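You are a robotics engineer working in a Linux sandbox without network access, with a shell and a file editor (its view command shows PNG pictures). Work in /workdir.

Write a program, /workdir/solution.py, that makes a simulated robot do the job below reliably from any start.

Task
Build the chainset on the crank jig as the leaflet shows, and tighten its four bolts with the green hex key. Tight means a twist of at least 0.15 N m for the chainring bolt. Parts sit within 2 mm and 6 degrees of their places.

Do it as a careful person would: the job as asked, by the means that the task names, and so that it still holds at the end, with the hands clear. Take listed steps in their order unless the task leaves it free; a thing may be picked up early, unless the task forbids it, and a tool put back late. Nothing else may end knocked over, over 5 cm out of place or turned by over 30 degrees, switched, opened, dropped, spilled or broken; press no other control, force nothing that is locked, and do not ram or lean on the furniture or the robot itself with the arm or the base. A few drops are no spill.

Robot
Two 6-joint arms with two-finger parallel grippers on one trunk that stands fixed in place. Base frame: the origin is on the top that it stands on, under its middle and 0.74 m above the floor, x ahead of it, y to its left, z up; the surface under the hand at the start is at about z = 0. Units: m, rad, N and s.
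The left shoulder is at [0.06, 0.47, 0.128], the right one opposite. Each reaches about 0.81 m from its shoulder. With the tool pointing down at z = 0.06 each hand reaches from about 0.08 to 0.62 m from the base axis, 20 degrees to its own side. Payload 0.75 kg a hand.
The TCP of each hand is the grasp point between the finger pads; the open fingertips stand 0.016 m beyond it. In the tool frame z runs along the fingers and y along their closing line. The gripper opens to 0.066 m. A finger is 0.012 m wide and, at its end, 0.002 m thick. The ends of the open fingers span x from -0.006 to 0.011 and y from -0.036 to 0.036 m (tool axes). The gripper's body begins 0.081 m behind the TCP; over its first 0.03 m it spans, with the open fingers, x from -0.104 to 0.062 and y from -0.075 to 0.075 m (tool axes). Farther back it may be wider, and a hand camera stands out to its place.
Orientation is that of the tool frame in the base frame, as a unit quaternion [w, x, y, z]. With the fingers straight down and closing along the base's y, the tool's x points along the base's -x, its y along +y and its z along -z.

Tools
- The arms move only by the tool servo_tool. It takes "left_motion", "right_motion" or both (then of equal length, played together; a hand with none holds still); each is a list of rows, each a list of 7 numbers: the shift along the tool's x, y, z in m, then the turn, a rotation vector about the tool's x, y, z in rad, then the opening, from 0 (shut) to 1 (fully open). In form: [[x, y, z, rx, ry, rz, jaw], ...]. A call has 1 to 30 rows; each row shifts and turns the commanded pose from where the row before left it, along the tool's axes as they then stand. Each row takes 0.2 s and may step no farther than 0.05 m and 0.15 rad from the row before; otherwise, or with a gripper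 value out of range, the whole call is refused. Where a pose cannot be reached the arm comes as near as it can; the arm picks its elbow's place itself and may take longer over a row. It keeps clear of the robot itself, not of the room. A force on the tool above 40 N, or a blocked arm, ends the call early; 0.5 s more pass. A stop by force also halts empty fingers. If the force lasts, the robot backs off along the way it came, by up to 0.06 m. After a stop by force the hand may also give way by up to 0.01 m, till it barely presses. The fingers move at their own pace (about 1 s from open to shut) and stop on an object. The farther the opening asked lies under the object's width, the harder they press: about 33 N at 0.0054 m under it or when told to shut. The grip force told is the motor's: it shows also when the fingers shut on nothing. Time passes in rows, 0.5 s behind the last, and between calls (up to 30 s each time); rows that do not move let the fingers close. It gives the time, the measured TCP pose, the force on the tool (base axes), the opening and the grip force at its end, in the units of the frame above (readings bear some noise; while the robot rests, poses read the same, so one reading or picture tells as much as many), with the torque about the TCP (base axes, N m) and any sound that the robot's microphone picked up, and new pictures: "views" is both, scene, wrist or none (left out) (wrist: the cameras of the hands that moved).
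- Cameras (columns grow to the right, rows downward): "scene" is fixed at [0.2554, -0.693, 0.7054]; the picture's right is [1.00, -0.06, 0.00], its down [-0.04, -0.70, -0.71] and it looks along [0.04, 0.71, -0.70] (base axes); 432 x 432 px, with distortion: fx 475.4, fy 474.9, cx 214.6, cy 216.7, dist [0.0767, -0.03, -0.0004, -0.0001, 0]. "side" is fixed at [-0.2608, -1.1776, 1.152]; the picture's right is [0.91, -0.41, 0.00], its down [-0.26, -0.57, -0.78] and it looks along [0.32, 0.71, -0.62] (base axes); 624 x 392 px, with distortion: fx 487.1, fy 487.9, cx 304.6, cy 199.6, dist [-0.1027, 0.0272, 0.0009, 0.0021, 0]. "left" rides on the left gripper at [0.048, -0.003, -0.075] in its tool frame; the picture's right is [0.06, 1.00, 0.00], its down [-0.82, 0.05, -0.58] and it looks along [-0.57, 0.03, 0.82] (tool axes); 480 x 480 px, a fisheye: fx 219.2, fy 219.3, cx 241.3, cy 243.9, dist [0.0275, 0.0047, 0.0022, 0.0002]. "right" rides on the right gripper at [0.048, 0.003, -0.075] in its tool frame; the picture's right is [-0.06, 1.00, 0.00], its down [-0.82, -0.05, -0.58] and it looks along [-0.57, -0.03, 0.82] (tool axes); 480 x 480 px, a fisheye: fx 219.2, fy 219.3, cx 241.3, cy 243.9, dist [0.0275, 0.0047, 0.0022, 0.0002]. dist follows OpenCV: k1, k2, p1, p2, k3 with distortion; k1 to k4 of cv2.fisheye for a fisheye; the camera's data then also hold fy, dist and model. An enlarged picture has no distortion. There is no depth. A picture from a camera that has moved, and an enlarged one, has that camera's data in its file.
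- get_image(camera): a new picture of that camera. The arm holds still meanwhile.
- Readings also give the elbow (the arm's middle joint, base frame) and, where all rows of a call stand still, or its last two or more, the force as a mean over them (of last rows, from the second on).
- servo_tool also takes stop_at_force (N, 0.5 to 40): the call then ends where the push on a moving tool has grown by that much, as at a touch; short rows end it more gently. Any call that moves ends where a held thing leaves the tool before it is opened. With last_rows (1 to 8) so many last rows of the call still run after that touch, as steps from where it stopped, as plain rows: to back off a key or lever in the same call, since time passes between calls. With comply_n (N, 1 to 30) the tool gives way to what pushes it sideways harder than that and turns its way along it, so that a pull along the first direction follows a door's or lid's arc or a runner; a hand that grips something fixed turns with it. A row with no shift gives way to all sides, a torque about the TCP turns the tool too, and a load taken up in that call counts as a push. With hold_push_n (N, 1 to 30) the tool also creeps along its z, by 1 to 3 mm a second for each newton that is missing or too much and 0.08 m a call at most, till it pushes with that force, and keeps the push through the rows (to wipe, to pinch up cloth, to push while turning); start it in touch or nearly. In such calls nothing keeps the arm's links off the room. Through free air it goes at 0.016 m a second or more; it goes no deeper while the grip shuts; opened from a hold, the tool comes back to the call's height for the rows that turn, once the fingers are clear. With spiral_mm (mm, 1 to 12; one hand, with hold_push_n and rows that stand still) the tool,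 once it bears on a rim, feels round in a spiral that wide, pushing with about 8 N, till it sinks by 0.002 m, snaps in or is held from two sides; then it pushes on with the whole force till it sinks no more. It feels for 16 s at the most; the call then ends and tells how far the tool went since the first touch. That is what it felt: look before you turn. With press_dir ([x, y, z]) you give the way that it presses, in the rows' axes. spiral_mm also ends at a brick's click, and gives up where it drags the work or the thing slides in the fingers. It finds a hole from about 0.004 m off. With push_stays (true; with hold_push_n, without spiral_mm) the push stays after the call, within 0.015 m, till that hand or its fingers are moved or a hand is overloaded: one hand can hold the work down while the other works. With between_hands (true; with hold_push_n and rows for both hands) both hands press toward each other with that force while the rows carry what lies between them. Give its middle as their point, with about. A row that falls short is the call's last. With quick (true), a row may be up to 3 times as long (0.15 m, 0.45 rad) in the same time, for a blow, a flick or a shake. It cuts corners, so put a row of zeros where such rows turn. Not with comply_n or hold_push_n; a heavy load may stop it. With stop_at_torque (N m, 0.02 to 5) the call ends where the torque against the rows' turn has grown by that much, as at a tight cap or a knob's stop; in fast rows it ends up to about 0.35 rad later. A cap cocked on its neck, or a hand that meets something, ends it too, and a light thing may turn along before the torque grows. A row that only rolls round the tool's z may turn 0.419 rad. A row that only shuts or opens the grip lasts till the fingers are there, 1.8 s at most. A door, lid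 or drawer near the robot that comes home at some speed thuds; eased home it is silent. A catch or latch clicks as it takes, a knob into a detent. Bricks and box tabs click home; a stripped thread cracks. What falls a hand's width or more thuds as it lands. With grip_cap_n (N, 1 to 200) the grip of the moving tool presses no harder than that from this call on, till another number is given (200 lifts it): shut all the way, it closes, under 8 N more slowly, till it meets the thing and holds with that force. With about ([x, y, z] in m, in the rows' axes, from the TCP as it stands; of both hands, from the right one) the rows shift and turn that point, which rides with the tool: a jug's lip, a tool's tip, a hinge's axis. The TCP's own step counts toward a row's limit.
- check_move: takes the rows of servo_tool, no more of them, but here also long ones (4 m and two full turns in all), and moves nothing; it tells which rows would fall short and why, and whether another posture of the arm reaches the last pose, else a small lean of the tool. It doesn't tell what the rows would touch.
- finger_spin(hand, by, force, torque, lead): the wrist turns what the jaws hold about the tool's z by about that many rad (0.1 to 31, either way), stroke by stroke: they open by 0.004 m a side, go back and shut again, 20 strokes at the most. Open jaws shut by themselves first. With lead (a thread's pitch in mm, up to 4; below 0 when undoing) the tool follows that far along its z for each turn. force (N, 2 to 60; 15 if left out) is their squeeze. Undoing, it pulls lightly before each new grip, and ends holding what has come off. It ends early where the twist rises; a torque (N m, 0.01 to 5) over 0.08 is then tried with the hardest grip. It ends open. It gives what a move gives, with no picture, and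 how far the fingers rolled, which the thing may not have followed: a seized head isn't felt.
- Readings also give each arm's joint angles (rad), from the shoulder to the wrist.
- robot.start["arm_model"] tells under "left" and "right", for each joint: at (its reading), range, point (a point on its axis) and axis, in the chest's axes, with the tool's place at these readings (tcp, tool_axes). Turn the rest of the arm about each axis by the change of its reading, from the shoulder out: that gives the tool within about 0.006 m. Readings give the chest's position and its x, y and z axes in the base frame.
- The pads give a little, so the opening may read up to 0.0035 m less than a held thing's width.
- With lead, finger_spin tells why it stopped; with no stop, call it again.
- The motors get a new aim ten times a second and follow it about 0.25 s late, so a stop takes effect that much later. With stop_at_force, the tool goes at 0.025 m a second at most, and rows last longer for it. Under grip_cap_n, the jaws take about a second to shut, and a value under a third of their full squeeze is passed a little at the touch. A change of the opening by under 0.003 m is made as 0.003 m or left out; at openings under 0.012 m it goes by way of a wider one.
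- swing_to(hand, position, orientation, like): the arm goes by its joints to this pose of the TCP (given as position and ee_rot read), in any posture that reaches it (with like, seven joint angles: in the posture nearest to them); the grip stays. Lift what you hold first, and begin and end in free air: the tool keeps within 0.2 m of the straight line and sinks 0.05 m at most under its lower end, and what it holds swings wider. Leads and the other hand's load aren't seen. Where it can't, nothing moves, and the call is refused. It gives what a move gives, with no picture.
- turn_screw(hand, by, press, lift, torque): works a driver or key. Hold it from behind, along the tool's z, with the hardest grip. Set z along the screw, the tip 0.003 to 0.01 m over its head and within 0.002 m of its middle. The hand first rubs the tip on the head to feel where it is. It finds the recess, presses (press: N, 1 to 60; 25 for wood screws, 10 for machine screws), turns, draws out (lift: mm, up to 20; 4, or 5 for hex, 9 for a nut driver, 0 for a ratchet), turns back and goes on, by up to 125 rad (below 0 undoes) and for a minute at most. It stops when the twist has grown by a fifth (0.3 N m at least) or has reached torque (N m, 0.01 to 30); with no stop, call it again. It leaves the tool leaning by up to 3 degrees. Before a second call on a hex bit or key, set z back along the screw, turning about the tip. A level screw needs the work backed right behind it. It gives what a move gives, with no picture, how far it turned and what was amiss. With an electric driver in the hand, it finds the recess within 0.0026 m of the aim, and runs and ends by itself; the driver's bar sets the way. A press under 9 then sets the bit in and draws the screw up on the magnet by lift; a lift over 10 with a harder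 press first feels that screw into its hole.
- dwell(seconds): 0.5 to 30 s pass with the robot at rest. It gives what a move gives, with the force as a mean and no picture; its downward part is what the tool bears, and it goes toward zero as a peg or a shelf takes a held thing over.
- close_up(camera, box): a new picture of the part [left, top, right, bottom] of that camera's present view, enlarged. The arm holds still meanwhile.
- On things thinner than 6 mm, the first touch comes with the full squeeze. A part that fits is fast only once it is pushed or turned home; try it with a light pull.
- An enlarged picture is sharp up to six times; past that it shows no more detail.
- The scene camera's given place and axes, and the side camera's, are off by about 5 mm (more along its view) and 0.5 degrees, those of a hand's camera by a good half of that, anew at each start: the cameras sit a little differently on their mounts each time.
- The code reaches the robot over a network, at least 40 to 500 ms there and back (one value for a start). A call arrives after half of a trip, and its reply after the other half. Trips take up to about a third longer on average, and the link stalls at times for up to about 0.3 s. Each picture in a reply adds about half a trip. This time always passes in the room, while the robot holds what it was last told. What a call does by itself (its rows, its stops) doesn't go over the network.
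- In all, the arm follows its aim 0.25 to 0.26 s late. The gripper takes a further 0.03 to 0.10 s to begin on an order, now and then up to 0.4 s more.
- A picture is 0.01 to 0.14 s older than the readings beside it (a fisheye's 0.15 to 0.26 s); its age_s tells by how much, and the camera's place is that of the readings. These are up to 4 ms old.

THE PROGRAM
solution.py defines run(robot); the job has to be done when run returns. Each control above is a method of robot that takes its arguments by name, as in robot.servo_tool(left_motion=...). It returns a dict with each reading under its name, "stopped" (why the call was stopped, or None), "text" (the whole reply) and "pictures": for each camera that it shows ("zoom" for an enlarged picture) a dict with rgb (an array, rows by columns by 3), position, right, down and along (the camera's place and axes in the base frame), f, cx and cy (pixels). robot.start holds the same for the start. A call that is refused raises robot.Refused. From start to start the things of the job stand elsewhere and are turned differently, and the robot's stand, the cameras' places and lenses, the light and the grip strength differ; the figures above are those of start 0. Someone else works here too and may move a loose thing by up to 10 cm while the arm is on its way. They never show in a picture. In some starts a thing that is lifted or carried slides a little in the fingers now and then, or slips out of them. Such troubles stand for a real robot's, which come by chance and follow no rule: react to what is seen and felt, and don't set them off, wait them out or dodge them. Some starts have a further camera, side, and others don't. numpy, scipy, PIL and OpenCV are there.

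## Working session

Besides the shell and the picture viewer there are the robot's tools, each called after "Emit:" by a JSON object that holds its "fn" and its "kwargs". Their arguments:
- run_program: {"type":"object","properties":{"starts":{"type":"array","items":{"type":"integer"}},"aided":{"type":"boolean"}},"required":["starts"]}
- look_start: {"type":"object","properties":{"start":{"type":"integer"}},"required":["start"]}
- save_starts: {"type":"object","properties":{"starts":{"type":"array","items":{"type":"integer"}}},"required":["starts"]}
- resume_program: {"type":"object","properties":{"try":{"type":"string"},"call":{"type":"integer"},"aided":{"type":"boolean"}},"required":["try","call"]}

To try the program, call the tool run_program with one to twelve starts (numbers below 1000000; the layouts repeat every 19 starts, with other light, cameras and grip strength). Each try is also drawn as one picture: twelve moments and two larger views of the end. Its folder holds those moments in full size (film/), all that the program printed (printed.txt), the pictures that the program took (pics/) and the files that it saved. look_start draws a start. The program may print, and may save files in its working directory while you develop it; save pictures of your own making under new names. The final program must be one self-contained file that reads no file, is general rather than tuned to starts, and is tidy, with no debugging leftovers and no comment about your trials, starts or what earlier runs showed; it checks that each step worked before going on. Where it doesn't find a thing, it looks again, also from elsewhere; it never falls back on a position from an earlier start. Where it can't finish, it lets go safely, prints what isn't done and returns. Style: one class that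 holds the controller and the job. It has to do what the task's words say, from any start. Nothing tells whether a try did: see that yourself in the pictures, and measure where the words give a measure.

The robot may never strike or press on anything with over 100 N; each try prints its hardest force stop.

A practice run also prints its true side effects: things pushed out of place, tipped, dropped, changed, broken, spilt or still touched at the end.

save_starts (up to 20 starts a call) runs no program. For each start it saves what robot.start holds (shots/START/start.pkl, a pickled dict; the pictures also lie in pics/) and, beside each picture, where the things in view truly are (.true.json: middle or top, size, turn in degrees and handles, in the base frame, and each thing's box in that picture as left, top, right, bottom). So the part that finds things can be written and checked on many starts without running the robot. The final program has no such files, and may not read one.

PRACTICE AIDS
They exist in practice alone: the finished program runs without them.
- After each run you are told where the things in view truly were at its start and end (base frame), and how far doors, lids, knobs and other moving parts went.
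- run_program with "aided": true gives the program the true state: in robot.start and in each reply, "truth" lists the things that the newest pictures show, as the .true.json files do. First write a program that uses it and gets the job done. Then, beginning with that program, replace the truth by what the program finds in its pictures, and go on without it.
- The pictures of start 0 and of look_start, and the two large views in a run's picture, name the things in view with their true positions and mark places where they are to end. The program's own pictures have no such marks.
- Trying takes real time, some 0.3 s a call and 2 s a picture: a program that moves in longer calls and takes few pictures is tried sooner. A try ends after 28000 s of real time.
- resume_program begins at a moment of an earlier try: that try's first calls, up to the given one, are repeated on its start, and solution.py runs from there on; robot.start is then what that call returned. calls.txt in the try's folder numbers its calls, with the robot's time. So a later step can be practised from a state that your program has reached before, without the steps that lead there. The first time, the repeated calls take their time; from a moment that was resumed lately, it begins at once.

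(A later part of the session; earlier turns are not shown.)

View /workdir/pics/ov.png

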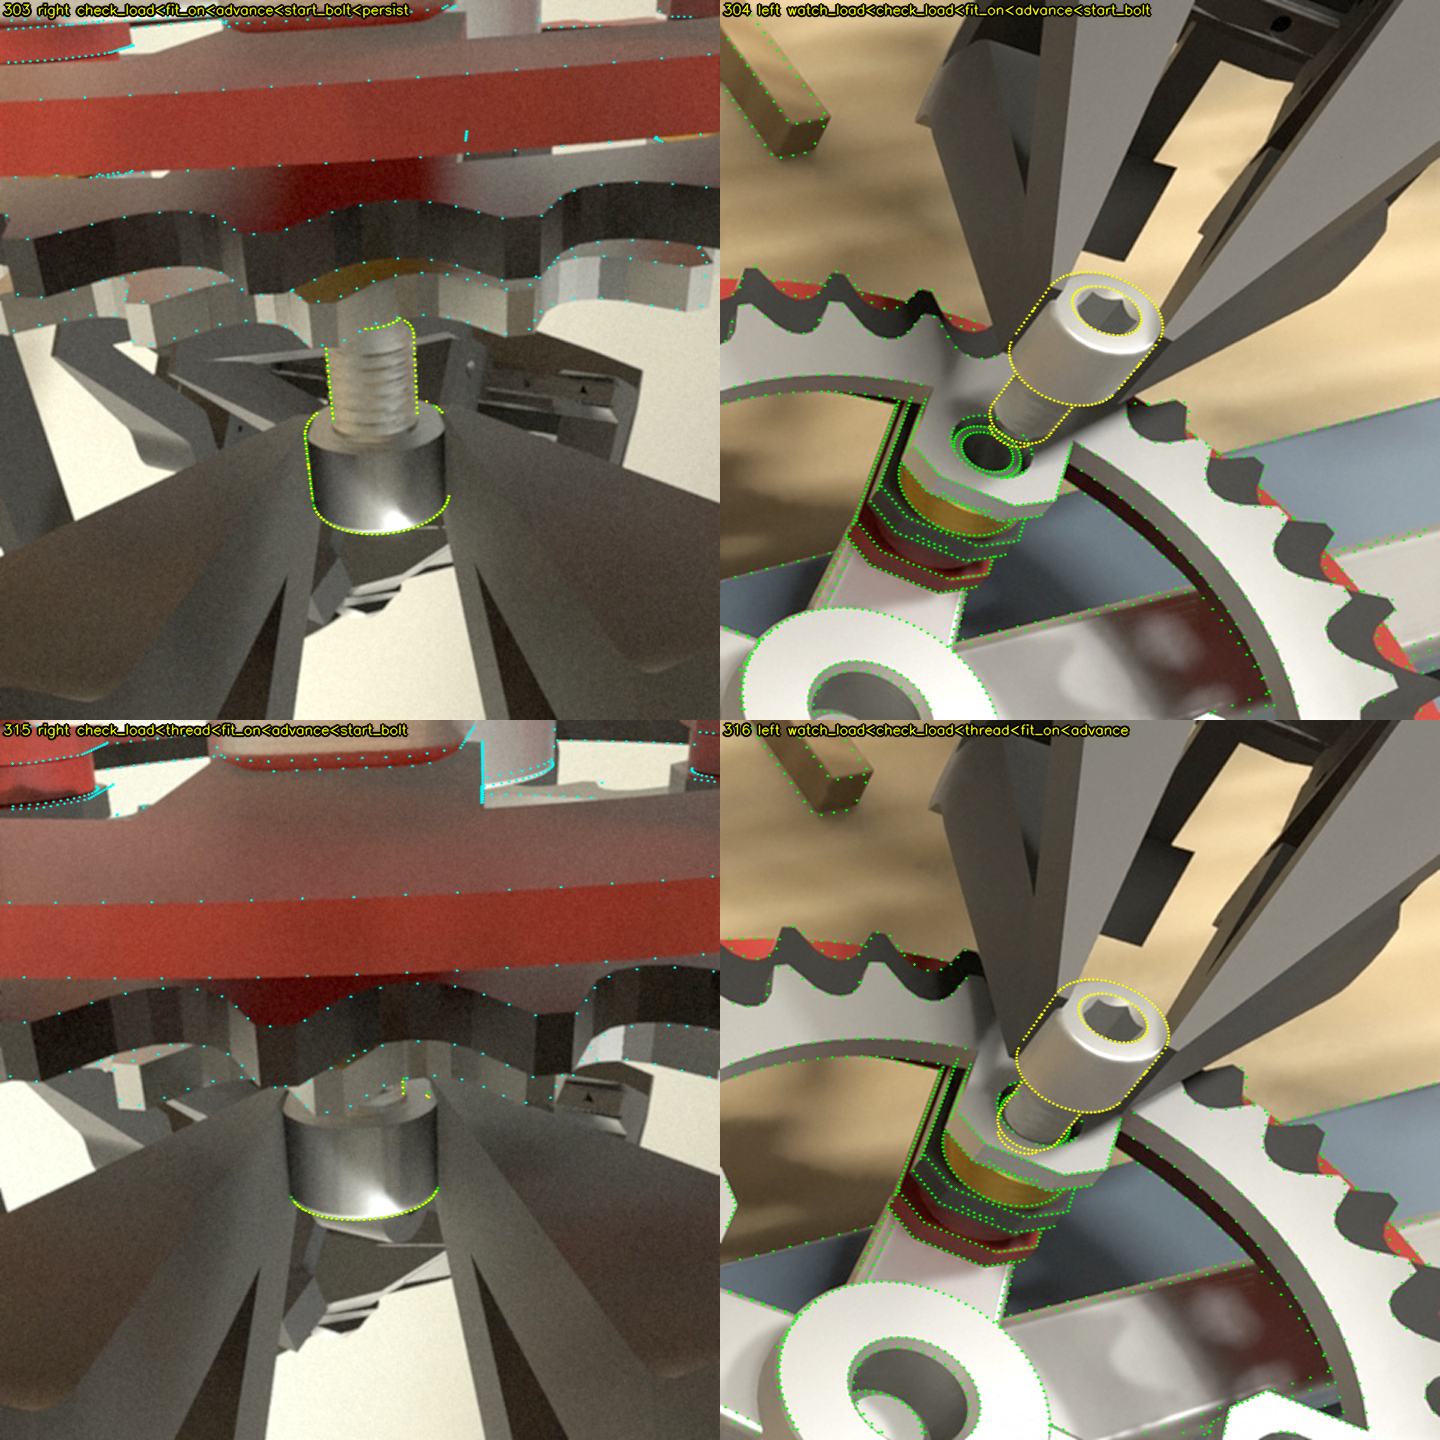

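```bash
cd /workdir && wc -l src/* && cat src/a_geom.py src/b_parts.py src/c_vision.py
```

```text
  210 src/a_geom.py
  157 src/b_parts.py
  266 src/c_vision.py
  230 src/d_arm.py
  114 src/e_core.py
  242 src/f_look.py
  172 src/g_move.py
  230 src/h_handle.py
  127 src/i_bolts.py
   72 src/j_job.py
    2 src/z_run.py
 1822 total
import functools
import itertools
from types import SimpleNamespace as Record

import cv2
import numpy as np
from scipy.linalg import block_diag
from scipy.spatial import ConvexHull
from scipy.spatial.distance import cdist
from scipy.spatial.transform import Rotation

# Lengths are in millimetres and angles in radians; a pose is a 4 x 4 matrix.
DEG = np.pi / 180
EX, EY, EZ = np.eye(3)


# ---------------------------------------------------------------- poses

def frame(shift=(0, 0, 0), turn=(0, 0, 0)):
    pose = np.eye(4)
    pose[:3, :3] = cv2.Rodrigues(np.array(turn, float))[0]
    pose[:3, 3] = shift
    return pose


def at(x=0.0, y=0.0, z=0.0, yaw=0.0):
    return frame((x, y, z), (0, 0, yaw))


def about(point, yaw):
    """A turn about the z axis through a point."""
    return at(*point, yaw) @ frame(np.negative(point))


def nudge(six):
    return frame(six[:3], six[3:])


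def six_of(pose):
    return np.r_[pose[:3, 3], Rotation.from_matrix(pose[:3, :3]).as_rotvec()]


def inv(pose):
    back = np.eye(4)
    back[:3, :3] = pose[:3, :3].T
    back[:3, 3] = -pose[:3, :3].T @ pose[:3, 3]
    return back


def apply(pose, points):
    return np.asarray(points) @ pose[:3, :3].T + pose[:3, 3]


def norm(v, axis=-1):
    return np.linalg.norm(v, axis=axis)


def unit(v):
    return v / (norm(v)[..., None] + 1e-12)


def wrap(angle, period=2 * np.pi):
    return (angle + period / 2) % period - period / 2


def apart(a, b, lever):
    """How far two poses differ, their turn counting as it moves the end of a lever."""
    return norm(six_of(inv(a) @ b) * np.repeat([1, lever], 3))


def bearing(vector):
    return np.arctan2(vector[1], vector[0])


def polar(radius, angle):
    return np.stack([radius * np.cos(angle), radius * np.sin(angle)], -1)


# ---------------------------------------------------------------- shapes

def circle(radius, centre=(0, 0), hole=False, corners=48):
    outline = polar(radius, np.linspace(0, 2 * np.pi, corners, endpoint=False)) + centre
    return outline[::-1] if hole else outline


def oblong(x0, x1, y0, y1):
    return np.array([[x0, y0], [x1, y0], [x1, y1], [x0, y1]], float)


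def rounded(x0, x1, y0, y1, radius):
    corners = oblong(x0 + radius, x1 - radius, y0 + radius, y1 - radius)
    return np.vstack([c + polar(radius, (k - 2 + np.linspace(0, 1, 7)) * np.pi / 2) for k, c in enumerate(corners)])


def mirrored(half):
    """An outline that is alike on both sides of the x axis, from its upper corners."""
    return np.vstack([np.multiply(half, (1, -1)), half[::-1]])


def turned(outline, angle):
    return np.asarray(outline, float) @ at(yaw=angle)[:2, :2].T


def prism(outlines, z0, z1, edges='top foot side', pitch=1.5, fillet=0.0, weight=1.0):
    """A solid between two heights; holes run clockwise. `edges` names those that pictures show."""
    corners = np.vstack(outlines)
    low, high = corners.min(0) - 0.5, corners.max(0) + 0.5
    cell = max(0.05, (high - low).max() / 1200)
    mask = np.zeros(np.ceil((high - low) / cell).astype(int)[::-1] + 1, np.uint8)
    cv2.fillPoly(mask, [np.round((o - low) / cell * 16).astype(np.int32) for o in outlines], 1, shift=4)
    return Record(outlines=outlines, low=np.r_[low, z0], high=np.r_[high, z1], cell=cell, mask=mask,
                  edges=edges.split(), pitch=pitch, fillet=fillet, weight=weight)


def inside(solid, points):
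    cells = np.rint((points[..., :2] - solid.low[:2]) / solid.cell).astype(int)
    rows, cols = solid.mask.shape
    hit = solid.mask[np.clip(cells[..., 1], 0, rows - 1), np.clip(cells[..., 0], 0, cols - 1)] > 0
    return hit & (points[..., 2] >= solid.low[2]) & (points[..., 2] <= solid.high[2])


def shape(solids, hulls=(), streaks=()):
    """A part made of prisms, and of convex hulls that only hide things; light glints along z at its `streaks`.

    A sample of its level edges holds: point, tangent, a probe just outside, weight,
    which way its flat face looks (+1 or -1), the wall's height, and the fillet.
    """
    rows = [np.zeros((0, 13))]
    for solid in solids:
        wall = solid.high[2] - solid.low[2] if {'top', 'foot'} <= set(solid.edges) else 1e9
        for outline in solid.outlines:
            steps = np.roll(outline, -1, 0) - outline
            run = np.r_[0, np.cumsum(norm(steps))]
            count = max(16, int(run[-1] / solid.pitch))
            along = (np.arange(count) + 0.5) * run[-1] / count
            k = np.searchsorted(run, along) - 1
            tangent = np.c_[unit(steps[k]), np.zeros(count)]
            flat = np.c_[outline[k], np.zeros(count)] + tangent * (along - run[k])[:, None]
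            outward = np.cross(tangent, EZ) * max(0.2, 1.5 * solid.cell)
            for name, z, up in (('top', solid.high[2], 1), ('foot', solid.low[2], -1)):
                if name in solid.edges:
                    points = flat + z * EZ
                    buried = np.any([inside(other, points + outward - 0.1 * up * EZ) for other in solids], 0)
                    traits = np.tile([solid.weight, up, wall, solid.fillet], (count, 1))
                    rows.append(np.c_[points, tangent, points + outward + 0.15 * EZ, traits][~buried])
    return Record(solids=solids, samples=np.vstack(rows), hulls=[ConvexHull(h).equations for h in hulls],
                  streaks=np.reshape(streaks, (-1, 3)))


def wires(segments, pitch=1.0):
    """A part that is only straight edges."""
    rows = []
    for a, b in np.array(segments, float):
        count = int(norm(b - a) / pitch)
        points = a + (b - a) * ((np.arange(count) + 0.5) / count)[:, None]
        rows.append(np.c_[points, np.tile(unit(b - a), (count, 1)), points, np.tile([1, 0, 1e9, 0], (count, 1))])
    return Record(solids=[], samples=np.vstack(rows), hulls=[])


def edge_samples(part, eye, focal):
    """The edges that the part shows toward `eye`: point, tangent, probe and weight."""
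    samples = part.samples[:, :10].copy()
    up, wall, fillet = part.samples[:, 10:].T
    outward, sight = np.cross(samples[:, 3:6], EZ), eye - samples[:, :3]
    frontal, overhead = np.sum(outward * sight, 1), up * sight[:, 2]
    contour = frontal * overhead < 0
    tangential = unit(np.c_[np.abs(overhead), np.abs(frontal)]) - 1
    samples[:, :3] += fillet[:, None] * (tangential[:, :1] * outward + (tangential[:, 1] * up)[:, None] * EZ)
    breadth = wall * (np.abs(frontal) + 1e-6) * focal / np.sum(sight ** 2, 1)
    narrow = (frontal > 0) & (breadth < 3.5)
    samples[narrow, 2] -= (up * wall)[narrow] / 2
    samples[narrow, 9] /= 1 + 0.5 * breadth[narrow] ** 2
    samples[(frontal > 0) & ~narrow, 9] *= 0.6
    rows = [samples[contour | (~narrow & (fillet < 0.6))]]
    for solid in part.solids:
        if 'side' not in solid.edges:
            continue
        low, high = solid.low[2] + solid.fillet, solid.high[2] - solid.fillet
        count = max(2, int((high - low) / solid.pitch))
        heights = low + (np.arange(count) + 0.5) / count * (high - low)
        for outline in solid.outlines:
            steps = unit(np.roll(outline, -1, 0) - outline)
            normals = np.c_[steps[:, 1], -steps[:, 0]]
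            facing = np.sum(normals * (eye[:2] - outline), 1) > 0
            for k in np.flatnonzero(facing != np.roll(facing, 1)):
                points = np.c_[np.tile(outline[k], (count, 1)), heights]
                offset = np.r_[unit(normals[k] + normals[k - 1]), 0] * max(0.25, 2 * solid.cell)
                rows.append(np.c_[points, np.tile(EZ, (count, 1)), points + offset, np.full(count, solid.weight)])
    return np.vstack(rows)


def blocked(part, eye, points):
    """Which points the part hides from `eye`; all in the part's frame."""
    rays = points - eye
    rays[np.abs(rays) < 1e-9] = 1e-9
    hidden = np.zeros(len(points), bool)
    for solid in part.solids:
        a, b = (solid.low - eye) / rays, (solid.high - eye) / rays
        enter, leave = np.maximum(np.minimum(a, b).max(1), 0), np.minimum(np.maximum(a, b).min(1), 1)
        k = np.flatnonzero((enter < leave) & ~hidden)
        if len(k):
            t = enter[k, None] + (leave - enter)[k, None] * np.linspace(0.01, 0.99, 14)
            hidden[k] = inside(solid, eye + t[..., None] * rays[k, None]).any(1)
    for planes in part.hulls:
        rate = rays @ planes[:, :3].T + 1e-12
        t = -(planes[:, :3] @ eye + planes[:, 3]) / rate
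        hidden |= np.where(rate < 0, t, 0).max(1) < np.where(rate > 0, t, 1).min(1).clip(max=1)
    return hidden


# ---------------------------------------------------------------- the kit

POST_ANGLES = np.array([45, 135, 225, 315]) * DEG
POSTS = polar(38.0, POST_ANGLES)
CRANK_LENGTH, POST_TOP, SPIDER_TOP = 165.0, 33.0, 16.0
BOARD_TOP, BORE = 12.0, 5.3
BOLT_HEAD, BOLT_SHANK, BOLT_RADIUS = 8.0, 10.0, 6.5
KEY_LENGTH, KEY_HANDLE = 103.0, 19.0
RIMS = {'guard': (61.8, 81.0), 'big': (59.0, 74.7), 'small': (45.5, 58.6)}
LARGE, ROUND = ('crank', *RIMS), ('spacer', 'bolt')
RIM_SPOTS = {'guard': (-20, 0, 20), 'big': (-20, 0, 20), 'small': (-90 / 7, 0, 90 / 7)}

# Places on the board: x runs along it from the guard's end, y toward the leaflet.
JIG_HUB = at(-35, -75, 38)
STANDS = {'crank': at(-75, 100, 20), 'guard': at(-265, 70, 24), 'big': at(225, 75, 24), 'small': at(-225, -96, 24)}
PEGS = [at(195 + 36 * k, -62, 20) for k in range(4)]
KEY_STAND = at(345, -10, 12)
KEY_BLOCK_TOP = 46.8
RACK = np.array([249, -125, 24])
# Heights over the crank's foot; a bolt stands at its own before it is turned, and at BOLT_HOME when it is down.
STACK = {'guard': 16.0, 'big': 23.0, 'spacer': 26.0, 'small': 31.0, 'bolt': 31.0}
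BOLT_HOME, PITCH = 24.2, 1.25


def board_shape():
    rack = [oblong(181.3, 316.7, -136.7, -113.3)] + [circle(4.1, (195 + 36 * k, -125), True) for k in range(4)]
    solids = [prism([oblong(-369.4, 369.4, -159.4, 159.4)], 0, BOARD_TOP, pitch=5, fillet=1.0),
              prism(rack, BOARD_TOP, 23.8),
              prism([oblong(-15.9, 15.9, -15.9, 15.9) + KEY_STAND[:2, 3]], BOARD_TOP, KEY_BLOCK_TOP),
              prism([oblong(-74.85, 154.85, -119.85, -30.15)], BOARD_TOP, 25.5, 'top foot', 3, fillet=0.7)]
    for name, offset, half in (('small', 24.35, 51), ('guard', 34.05, 71), ('big', 31.4, 65.7)):
        solids += [prism([oblong(-half, half, y - 2.8, y + 2.8) + STANDS[name][:2, 3]], BOARD_TOP, 23.6, pitch=3,
                         weight=0.5) for y in (-offset, offset)]
    solids += [prism([oblong(x - 4.5, x + 4.5, -24.8, 24.8) + STANDS['crank'][:2, 3]], BOARD_TOP, 19.8, pitch=3,
                     weight=0.5) for x in (40.1, 135.1)]
    for peg in PEGS:
        solids += [prism([circle(7.18, peg[:2, 3])], BOARD_TOP, 20, weight=0.5),
                   prism([circle(3.62, peg[:2, 3])], 20, 22.7, 'top side', weight=0.3)]
    for x, shoulder in ((0, 14.7), (CRANK_LENGTH, 11.75)):
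        centre = JIG_HUB[:2, 3] + (x, 0)
        solids += [prism([circle(shoulder, centre)], 25.5, 37.9), prism([circle(6.85, centre)], 37.9, 49.6, pitch=1),
                   prism([circle(4.83, centre)], 49.6, 52, 'top', 1)]
    return shape(solids)


def crank_shape():
    pedal = (CRANK_LENGTH, 0)
    solids = [prism([circle(16.6), circle(7.13, hole=True)], 0, 21.1),
              prism([circle(16.6), circle(8.13, hole=True)], 21.1, 21.8, 'top', 1),
              prism([circle(13.3, pedal), circle(7.13, pedal, True)], 0, 12.9),
              prism([mirrored([(12, 12.26), (155, 7.64)])], 1, 11, 'top foot', 3, weight=0.6),
              prism([mirrored([(12, 10.9), (155, 6.3)])], 11, 12, 'top', 3, weight=0.6)]
    for angle, post in zip(POST_ANGLES, POSTS):
        solids += [prism([turned(mirrored([(10, 10.3), (42.6, 8.05), (45.8, 4.9)]), angle)], 8.1, 15.3, 'top foot',
                         weight=0.4),
                   prism([turned(mirrored([(10, 9.4), (42.6, 7.15), (44.9, 4.9)]), angle)], 15.3, SPIDER_TOP, 'top',
                         weight=0.4),
                   prism([circle(4.98, post)], SPIDER_TOP, POST_TOP - 0.5, 'foot side', 1),
                   prism([circle(4.4, post), circle(3.4, post, True)], POST_TOP - 0.5, POST_TOP, 'top', 0.5)]
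    return shape(solids)


def ring_shape(rim, inner, boss=0.0):
    solids = [prism([rim, circle(inner, hole=True, corners=120)], 0, 3, 'top foot', 2)]
    lug = mirrored([(29.5, 4.9), (33.1, 9.5), (inner + 2, 9.5)])
    for angle, post in zip(POST_ANGLES, POSTS):
        solids.append(prism([turned(lug, angle), circle(BORE, post, True)], 0, 3, 'top foot', 0.8))
        if boss:
            solids.append(prism([circle(7.85, post), circle(BORE, post, True)], 3, 3 + boss, 'top', 0.8))
    return shape(solids)


def bolt_shape():
    top = BOLT_SHANK + BOLT_HEAD
    return shape([prism([circle(2.85)], 0, 1.2, 'foot', 0.5, weight=0.7),
                  prism([circle(3.8)], 1.2, BOLT_SHANK, 'foot side', 0.5, fillet=0.6, weight=0.5),
                  prism([circle(BOLT_RADIUS), circle(4.5, hole=True)], BOLT_SHANK, top, pitch=0.5, fillet=0.6),
                  prism([circle(5.2), circle(3.85, hole=True)], top - 4, top, 'top', 0.5),
                  prism([circle(5.2)], BOLT_SHANK, top - 4, '')],
                 streaks=[(*spot, z) for spot in circle(BOLT_RADIUS, corners=120) for z in np.arange(11, 17.5, 0.8)])


def toothed(count, root, tip):
    along = np.array([0, 0.17, 0.27, 0.43, 0.57, 0.73, 0.83])
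    rise = np.array([0, 0.13, 0.37, 1, 1, 0.37, 0.13])
    angles = (np.arange(count)[:, None] + along).ravel() * 2 * np.pi / count
    return polar(np.tile(root + rise * (tip - root), count), angles)


SHAPES = {
    'board': board_shape(),
    'crank': crank_shape(),
    'guard': ring_shape(circle(80.96, corners=120), 61.7, boss=4),
    'big': ring_shape(toothed(36, 68.88, 75.05), 58.95),
    'small': ring_shape(toothed(28, 52.8, 58.85), 45.5),
    'spacer': shape([prism([circle(8.25), circle(BORE, hole=True)], 0.3, 4.5, 'foot side', 0.7, weight=0.4),
                     prism([circle(8.15), circle(5.8, hole=True)], 4.5, 5, 'top', 0.7)]),
    'bolt': bolt_shape(),
    'key': shape([prism([circle(3.44, corners=6)], 0, 6, 'foot side', 0.25, fillet=0.2),
                  prism([circle(3.44, corners=6)], 6, KEY_LENGTH - KEY_HANDLE, 'side'),
                  prism([rounded(-7.9, 7.9, -34.8, 34.8, 4.5)], KEY_LENGTH - KEY_HANDLE, KEY_LENGTH, fillet=4.5)]),
    'mast': shape([prism([circle(60)], 0, 75, ''), prism([circle(38)], 75, 600, '')]),
    'foot': shape([prism([circle(radius)], 0, top, '') for radius, top in ((105, 25), (75, 80), (55, 170))]),
}
MIDDLES = {'crank': (50, 0, 6), **dict.fromkeys(RIMS, (0, 0, 1.5)), 'spacer': (0, 0, 2.5), 'bolt': (0, 0, 11),
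           'key': (0, 0, 60)}
# How each part can rest on a level surface, and the yaws (in degrees) that tell its looks apart.
RESTS = {'crank': [(at(-50), range(0, 360, 4))],
         **dict.fromkeys(RIMS, [(at(), range(0, 90, 5))]),
< truncated lines 333-369 >
...:3, :3] @ closing, *rest) for point, closing, *rest in found]


def grip_of(kind, pose, tool):
    """A part's pose in the tool's frame; a round part is taken as turned with its x axis away from the wrist."""
    if kind == 'spacer' and pose[:3, 2] @ tool[:3, 2] > 0:
        pose = pose @ frame(5 * EZ, EX * np.pi)
    if kind in ROUND:
        pose = pose @ at(yaw=bearing((inv(pose) @ tool)[:2, :3] @ (0.1, 0, 1)))
    return inv(tool) @ pose


# ---------------------------------------------------------------- pictures

def view_of(picture):
    """A picture with its lens, the place that it is read to have, and its colour gradients."""
    pose = np.eye(4)
    axes = np.stack([picture[k] for k in ('right', 'down', 'along')], 1)
    pose[:3, :3] = Rotation.from_matrix(axes).as_matrix()
    pose[:3, 3] = np.array(picture['position']) * 1000
    rgb = np.asarray(picture['rgb'])
    smooth = cv2.GaussianBlur(rgb.astype(np.float32), (0, 0), 1.0)
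    light = cv2.blur(cv2.dilate(smooth, np.ones((7, 7))), (3, 3)) + np.float32(0.2 * np.percentile(smooth, 75) + 6)
    slopes = [cv2.Scharr(smooth, cv2.CV_32F, *order, scale=1 / 32) / light for order in ((1, 0), (0, 1))]
    grain = np.percentile(np.sqrt((slopes[0] ** 2 + slopes[1] ** 2).mean(2)), 35)
    return Record(rgb=rgb, read=pose, slopes=slopes, faint=0.006 + 2.0 * grain,
                  size=np.array(rgb.shape[1::-1]), centre=np.array([picture['cx'], picture['cy']]),
                  f=np.array([picture['f'], picture.get('fy', picture['f'])]),
                  lens=picture.get('model'), dist=picture.get('dist'))


def project(view, points):
    """Pixels of points given in the camera's frame."""
    if view.lens == 'fisheye':
        off = norm(points[..., :2]) + 1e-9
        angle = np.arctan2(off, points[..., 2])
        bent = angle * np.polyval([*view.dist[3::-1], 1], angle ** 2)
        return view.centre + view.f * points[..., :2] * (bent / off)[..., None]
    flat = points[..., :2] / np.maximum(points[..., 2:], 1e-3)
    if view.lens == 'radial':
        r2 = np.minimum(np.sum(flat ** 2, -1, keepdims=True), 1.0)
        flat = flat * (1 + view.dist[0] * r2 + view.dist[1] * r2 ** 2)
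    return view.centre + view.f * flat


def in_picture(view, points, margin=3):
    pixels = project(view, points)
    ahead = points[..., 2] > (0.45 if view.lens == 'fisheye' else 0.1) * norm(points)
    return ahead & np.all((pixels > margin) & (pixels < view.size - 1 - margin), -1)


def lookup(image, pixels):
    maps = np.asarray(pixels, np.float32)
    return cv2.remap(image, maps[..., 0], maps[..., 1], cv2.INTER_LINEAR, borderMode=cv2.BORDER_CONSTANT)


def piece(name, pose):
    """A named part at a pose; a number at the name's end tells parts of one kind apart."""
    return Record(name=name, shape=SHAPES[kind_of(name)], pose=pose)


def outline(name, pose):
    return apply(pose, SHAPES[kind_of(name)].samples[::4, :3])


def shifted(pieces, motion):
    return [Record(name=p.name, shape=p.shape, pose=motion @ p.pose) for p in pieces]


def hidden_by(pieces, points, margin=0.0):
    """Which points the pieces hide; all in the camera's frame."""
    hidden = np.zeros(len(points), bool)
    for p in pieces:
        back = inv(p.pose)
        hidden[~hidden] = blocked(p.shape, back[:3, 3], apply(back, (points - margin * unit(points))[~hidden]))
    return hidden


def seen_edges(view, pieces, screens):
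    """Point, tangent, weight and piece's number of the edge samples in sight; all in the camera's frame."""
    rows = [np.zeros((0, 8))]
    for k, p in enumerate(pieces):
        samples = edge_samples(p.shape, inv(p.pose)[:3, 3], view.f[0])
        samples = samples[in_picture(view, apply(p.pose, samples[:, :3]))]
        samples = samples[~hidden_by([p], apply(p.pose, samples[:, 6:9]))]
        others = [other for other in pieces + screens if other is not p]
        samples = samples[~hidden_by(others, apply(p.pose, samples[:, 6:9]), 1.2)]
        rows.append(np.c_[apply(p.pose, samples[:, :3]), samples[:, 3:6] @ p.pose[:3, :3].T, samples[:, 9],
                          np.full(len(samples), k)])
    return np.vstack(rows)


def edge_pixels(view, edges, motion, x):
    """Pixels and normals of edge samples moved by `motion(x)`, and the pixels' derivatives by x."""
    pixels = project(view, apply(motion(x), edges[:, :3]))
    tangents = unit(project(view, apply(motion(x), edges[:, :3] + 0.01 * edges[:, 3:6])) - pixels)
    slopes = [(project(view, apply(motion(x + 1e-3 * step), edges[:, :3])) - pixels) / 1e-3 for step in np.eye(6)]
    return pixels, np.c_[tangents[:, 1], -tangents[:, 0]], np.stack(slopes, -1), edges[:, 6]


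def edge_peaks(view, pixels, normals, reach):
    """Offsets along each normal at which the picture has an edge, and how clear each is (0 to 1)."""
    steps = np.arange(-reach - 1, reach + 2)
    tangents = np.c_[-normals[:, 1], normals[:, 0]]
    line = pixels[:, None] + steps[None, :, None] * normals[:, None]
    gx, gy = (sum(lookup(slope, line + side * tangents[:, None]) for side in (-1.2, 0, 1.2)) / 3
              for slope in view.slopes)
    across, along = (np.sqrt(((gx * v[:, :1, None] + gy * v[:, 1:, None]) ** 2).mean(2)) for v in (normals, tangents))
    before, here, after = across[:, :-2], across[:, 1:-1], across[:, 2:]
    offsets = steps[1:-1] + np.clip(0.5 * (after - before) / np.maximum(2 * here - before - after, 1e-9), -0.5, 0.5)
    clear = here ** 2 / (here ** 2 + view.faint ** 2 + 6 * along[:, 1:-1] ** 2)
    return offsets, np.where((here >= before) & (here > after), clear ** 2, 0)


def rough_fits(view, pixels, normals, slopes, weights, count):
    """Best few values of the unknowns (unit normal priors) by a coarse-to-fine search."""
    pick = np.linspace(0, len(pixels) - 1, min(len(pixels), 260)).astype(int)
    pixels, normals, slopes, weights = pixels[pick], normals[pick], slopes[pick], weights[pick]
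    _, spread, modes = np.linalg.svd(slopes.reshape(-1, slopes.shape[2]) / np.sqrt(len(pick)), full_matrices=False)
    moves = slopes @ modes.T
    gx, gy = view.slopes
    xx, yy, xy = (gx * gx).mean(2), (gy * gy).mean(2), (gx * gy).mean(2)
    field = np.dstack([xx - yy, 2 * xy]) / (xx + yy + 4 * view.faint ** 2)[..., None]
    doubled = np.c_[normals[:, 0] ** 2 - normals[:, 1] ** 2, 2 * normals[:, 0] * normals[:, 1]]
    doubled *= (weights / weights.sum())[:, None]
    step = 2.0
    while np.prod(2 * np.floor(3 * spread / step) + 1) > 6000:
        step *= 1.25
    spans = [np.arange(-n, n + 1) * step / s for s, n in zip(spread + 1e-9, np.floor(3 * spread / step))]
    tries = np.array(list(itertools.product(*spans)))
    while True:
        tries = tries[norm(tries) < 4.5]
        blurred = cv2.GaussianBlur(field.astype(np.float32), (0, 0), 0.5 * step)
        spots = pixels + np.einsum('nij,tj->tni', moves, tries, optimize=True)
        scores = np.einsum('tni,ni->t', lookup(blurred, spots), doubled)
        order = np.argsort(-scores * np.exp(-0.012 * np.sum(tries ** 2, 1)))[:400]
        best = []
        for k in order:
            if len(best) < 14 and all(norm((tries[k] - b) * spread) > 1.2 * step for b in best):
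                best.append(tries[k])
        if step <= 2.0:
            return [b @ modes for b in best[:count]]
        step = max(step / 1.8, 2.0)
        spans = [[-step / s, 0, step / s] if 3 * s > step and k < 5 else [0] for k, s in enumerate(spread)]
        tries = (np.array(best)[:, None] + np.array(list(itertools.product(*spans)))).reshape(-1, len(spread))


def polish(view, pixels, normals, slopes, weights, x, widths):
    """Draws edge samples, linearised at `x`, to the picture's edges."""
    rows = np.einsum('ni,nij->nj', normals, slopes)
    offsets, clear = edge_peaks(view, pixels, normals, int(2.5 * widths[0]) + 2)
    share = weights / (1 + weights.sum() / 120)
    guess = x
    for width in widths:
        near = clear * np.exp(-0.5 * ((offsets - (rows @ (guess - x))[:, None]) / width) ** 2)
        total = near.sum(1)
        aim = (near * offsets).sum(1) / (total + 1e-12)
        trust = share * total / (total + 0.15) / (0.35 * width + 0.25) ** 2
        information = rows.T @ (rows * trust[:, None]) + np.eye(len(x))
        guess = np.linalg.solve(information, rows.T @ (trust * (aim + rows @ x)))
    near = clear * np.exp(-0.5 * ((offsets - (rows @ (guess - x))[:, None]) / 1.2) ** 2)
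    return guess, information, near.max(1)


def match(view, pieces, screens, pivot, prior):
    """Moves the pieces, as one body, till their edges lie on the picture's.

    Poses are in the camera's frame; `prior` is the covariance of the shift and turn in the pivot's frame.
    The result holds that step, its covariance, the motion, and the share of the edges that were met.
    """
    root = np.linalg.cholesky(prior)

    def motion(x):
        return pivot @ nudge(root @ x) @ inv(pivot)

    x = np.zeros(6)
    for stage, widths in enumerate(((3, 2.5, 2, 1.6, 1.3), (2, 1.6, 1.3, 1, 1), (1.2, 1, 0.8, 0.8, 0.8))):
        edges = seen_edges(view, shifted(pieces, motion(x)), screens)
        if len(edges) < 12:
            return Record(step=np.zeros(6), cov=prior, motion=np.eye(4), score=0.0, count=0, strain=0.0, scores={})
        back = inv(motion(x))
        edges[:, :3], edges[:, 3:6] = apply(back, edges[:, :3]), edges[:, 3:6] @ back[:3, :3].T
        starts = [x] if stage else rough_fits(view, *edge_pixels(view, edges, motion, x), 6) + [x]
        trials = [polish(view, *edge_pixels(view, edges, motion, start), start, widths) for start in starts]
        x, information, hits = max(trials, key=lambda t: (t[2] @ edges[:, 6]) * np.exp(-0.004 * t[0] @ t[0]))
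    owned = {p.name: edges[:, 7] == k for k, p in enumerate(pieces)}
    return Record(step=root @ x, cov=root @ np.linalg.inv(information) @ root.T, motion=motion(x), count=len(edges),
                  score=np.average(hits, weights=edges[:, 6]), strain=norm(x),
                  scores={name: hits[own].mean() for name, own in owned.items() if own.sum() > 10})


def edge_field(view, pixels, shown):
    """Across which way (as a doubled angle) the colours change, in a picture that is laid out on a grid."""
    spacing = np.median(norm(np.array(np.gradient(pixels, axis=(0, 1)))).min(0)[shown])
    tones = np.log(lookup(cv2.GaussianBlur(view.rgb.astype(np.float32), (0, 0), max(0.8, 0.45 * spacing)), pixels) + 12)
    tones = 3 * tones - 2 * tones.mean(2, keepdims=True)
    east, north = (cv2.Scharr(tones, cv2.CV_32F, *order, scale=1 / 32) for order in ((1, 0), (0, 1)))
    clear = cv2.erode(shown.astype(np.float32), np.ones((5, 5))) / ((east ** 2 + north ** 2).mean(2) + 0.015 ** 2)
    return [cv2.GaussianBlur(part.mean(2) * clear, (0, 0), 0.6) for part in (east ** 2 - north ** 2, 2 * east * north)]


def edge_pattern(pieces, sight, focal, cell):
    """The edge field that pieces about the origin would leave on the plane z = 0 when seen from `sight`."""
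    rows = []
    for p in pieces:
        eye, streaks = apply(inv(p.pose), sight), p.shape.streaks
        streaks = streaks[unit(streaks * (1, 1, 0)) @ unit(eye) > 0.4]
        samples = edge_samples(p.shape, eye, focal)
        samples = samples[~blocked(p.shape, eye, samples[:, 6:9])]
        rows += [np.c_[apply(p.pose, streaks), np.tile([*p.pose[:3, 2], 0.4], (len(streaks), 1))],
                 np.c_[apply(p.pose, samples[:, :3]), samples[:, 3:6] @ p.pose[:3, :3].T, np.ones(len(samples))]]
    rows = np.vstack(rows)
    spots, tangents = ((v - v[:, 2:] * sight / sight[2])[:, :2] for v in (rows[:, :3], rows[:, 3:6]))
    spots = np.rint(spots / cell).astype(int)
    half = np.abs(spots).max()
    pattern = np.zeros((2 * half + 1, 2 * half + 1, 2), np.float32)
    pattern[spots[:, 1] + half, spots[:, 0] + half] = -polar(rows[:, 6], 2 * bearing(tangents.T))
    return pattern / norm(pattern).sum()


def level_grid(middle, span, cell):
    ticks = np.arange(-span, span + cell, cell)
    return np.dstack([*np.meshgrid(ticks, ticks), np.zeros((len(ticks),) * 2)]) + middle


def sweep(view, camera, pieces, screens, grid, poses, count):
    """Likely places of a group of pieces that has one of the poses, shifted to anywhere on a level grid.

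    `camera` and the screens are in the grid's frame. Gives the best few (score, pose).
    """
    seen = apply(inv(camera), grid)
    middle, cell, coarse = grid.mean((0, 1)), grid[0, 1, 0] - grid[0, 0, 0], seen[::2, ::2]
    covered = hidden_by(shifted(screens, inv(camera)), coarse.reshape(-1, 3)).reshape(coarse.shape[:2])
    shown = in_picture(view, seen) & (cv2.resize(covered.astype(np.uint8), seen.shape[:2]) == 0)
    if not shown.any():
        return []
    field, peaks = edge_field(view, project(view, seen), shown), []
    for pose in poses:
        pattern = edge_pattern(shifted(pieces, at(z=-middle[2]) @ pose), camera[:3, 3] - middle, view.f[0], cell)
        scores = sum(cv2.filter2D(field[k], -1, pattern[..., k], borderType=cv2.BORDER_CONSTANT) for k in (0, 1))
        tops = np.argwhere((scores == cv2.dilate(scores, np.ones((7, 7)))) & (scores > 0.5 * scores.max()))
        tops = sorted(tops, key=lambda top: -scores[top[0], top[1]])[:count]
        peaks += [(scores[row, col], at(*grid[row, col, :2]) @ pose) for row, col in tops]
    best = []
    for score, pose in sorted(peaks, key=lambda peak: -peak[0]):
        if len(best) < count and all(norm((pose - other)[:2, 3]) > 8 * cell for _, other in best):
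            best.append((score, pose))
    return best


def specks(view, seen, heights, shown):
    """Small things that stand out from the surface that they lie on, as (row, column), the clearest first.

    `seen` is a level grid of points on the bench's surfaces (in the camera's frame), of which `shown` are in sight.
    """
    colours = np.log(lookup(cv2.GaussianBlur(view.rgb.astype(np.float32), (0, 0), 1), project(view, seen)) + 12)
    scores = np.zeros(heights.shape, np.float32)
    for level in np.unique(heights[shown]):
        own = cv2.erode((shown & (heights == level)).astype(np.float32), np.ones((3, 3)), iterations=2)
        if own.sum() < 150:
            continue

        def around(values, weights, width):
            blurred = cv2.GaussianBlur(np.dstack([values, np.ones_like(own)]) * weights[..., None], (0, 0), width)
            return blurred[..., :-1] / (blurred[..., -1:] + 1e-5)

        odd = np.zeros_like(own)
        for _ in range(2):
            change = colours - around(colours, own * (1.02 - odd) ** 2, 7)
            light = change.mean(2)
            odd = (norm(change - light[..., None]) / 0.06) ** 2 + np.where(light > 0, light / 0.15, light / 0.6) ** 2
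            odd = own * odd / (1 + odd)
        scores += own * (odd - around(odd, own, 10)[..., 0])
    scores = cv2.GaussianBlur(scores, (0, 0), 2.5)
    tops = np.argwhere((scores == cv2.dilate(scores, np.ones((15, 15)))) & (scores > 0.14))
    return sorted(tops, key=lambda top: -scores[top[0], top[1]])
```

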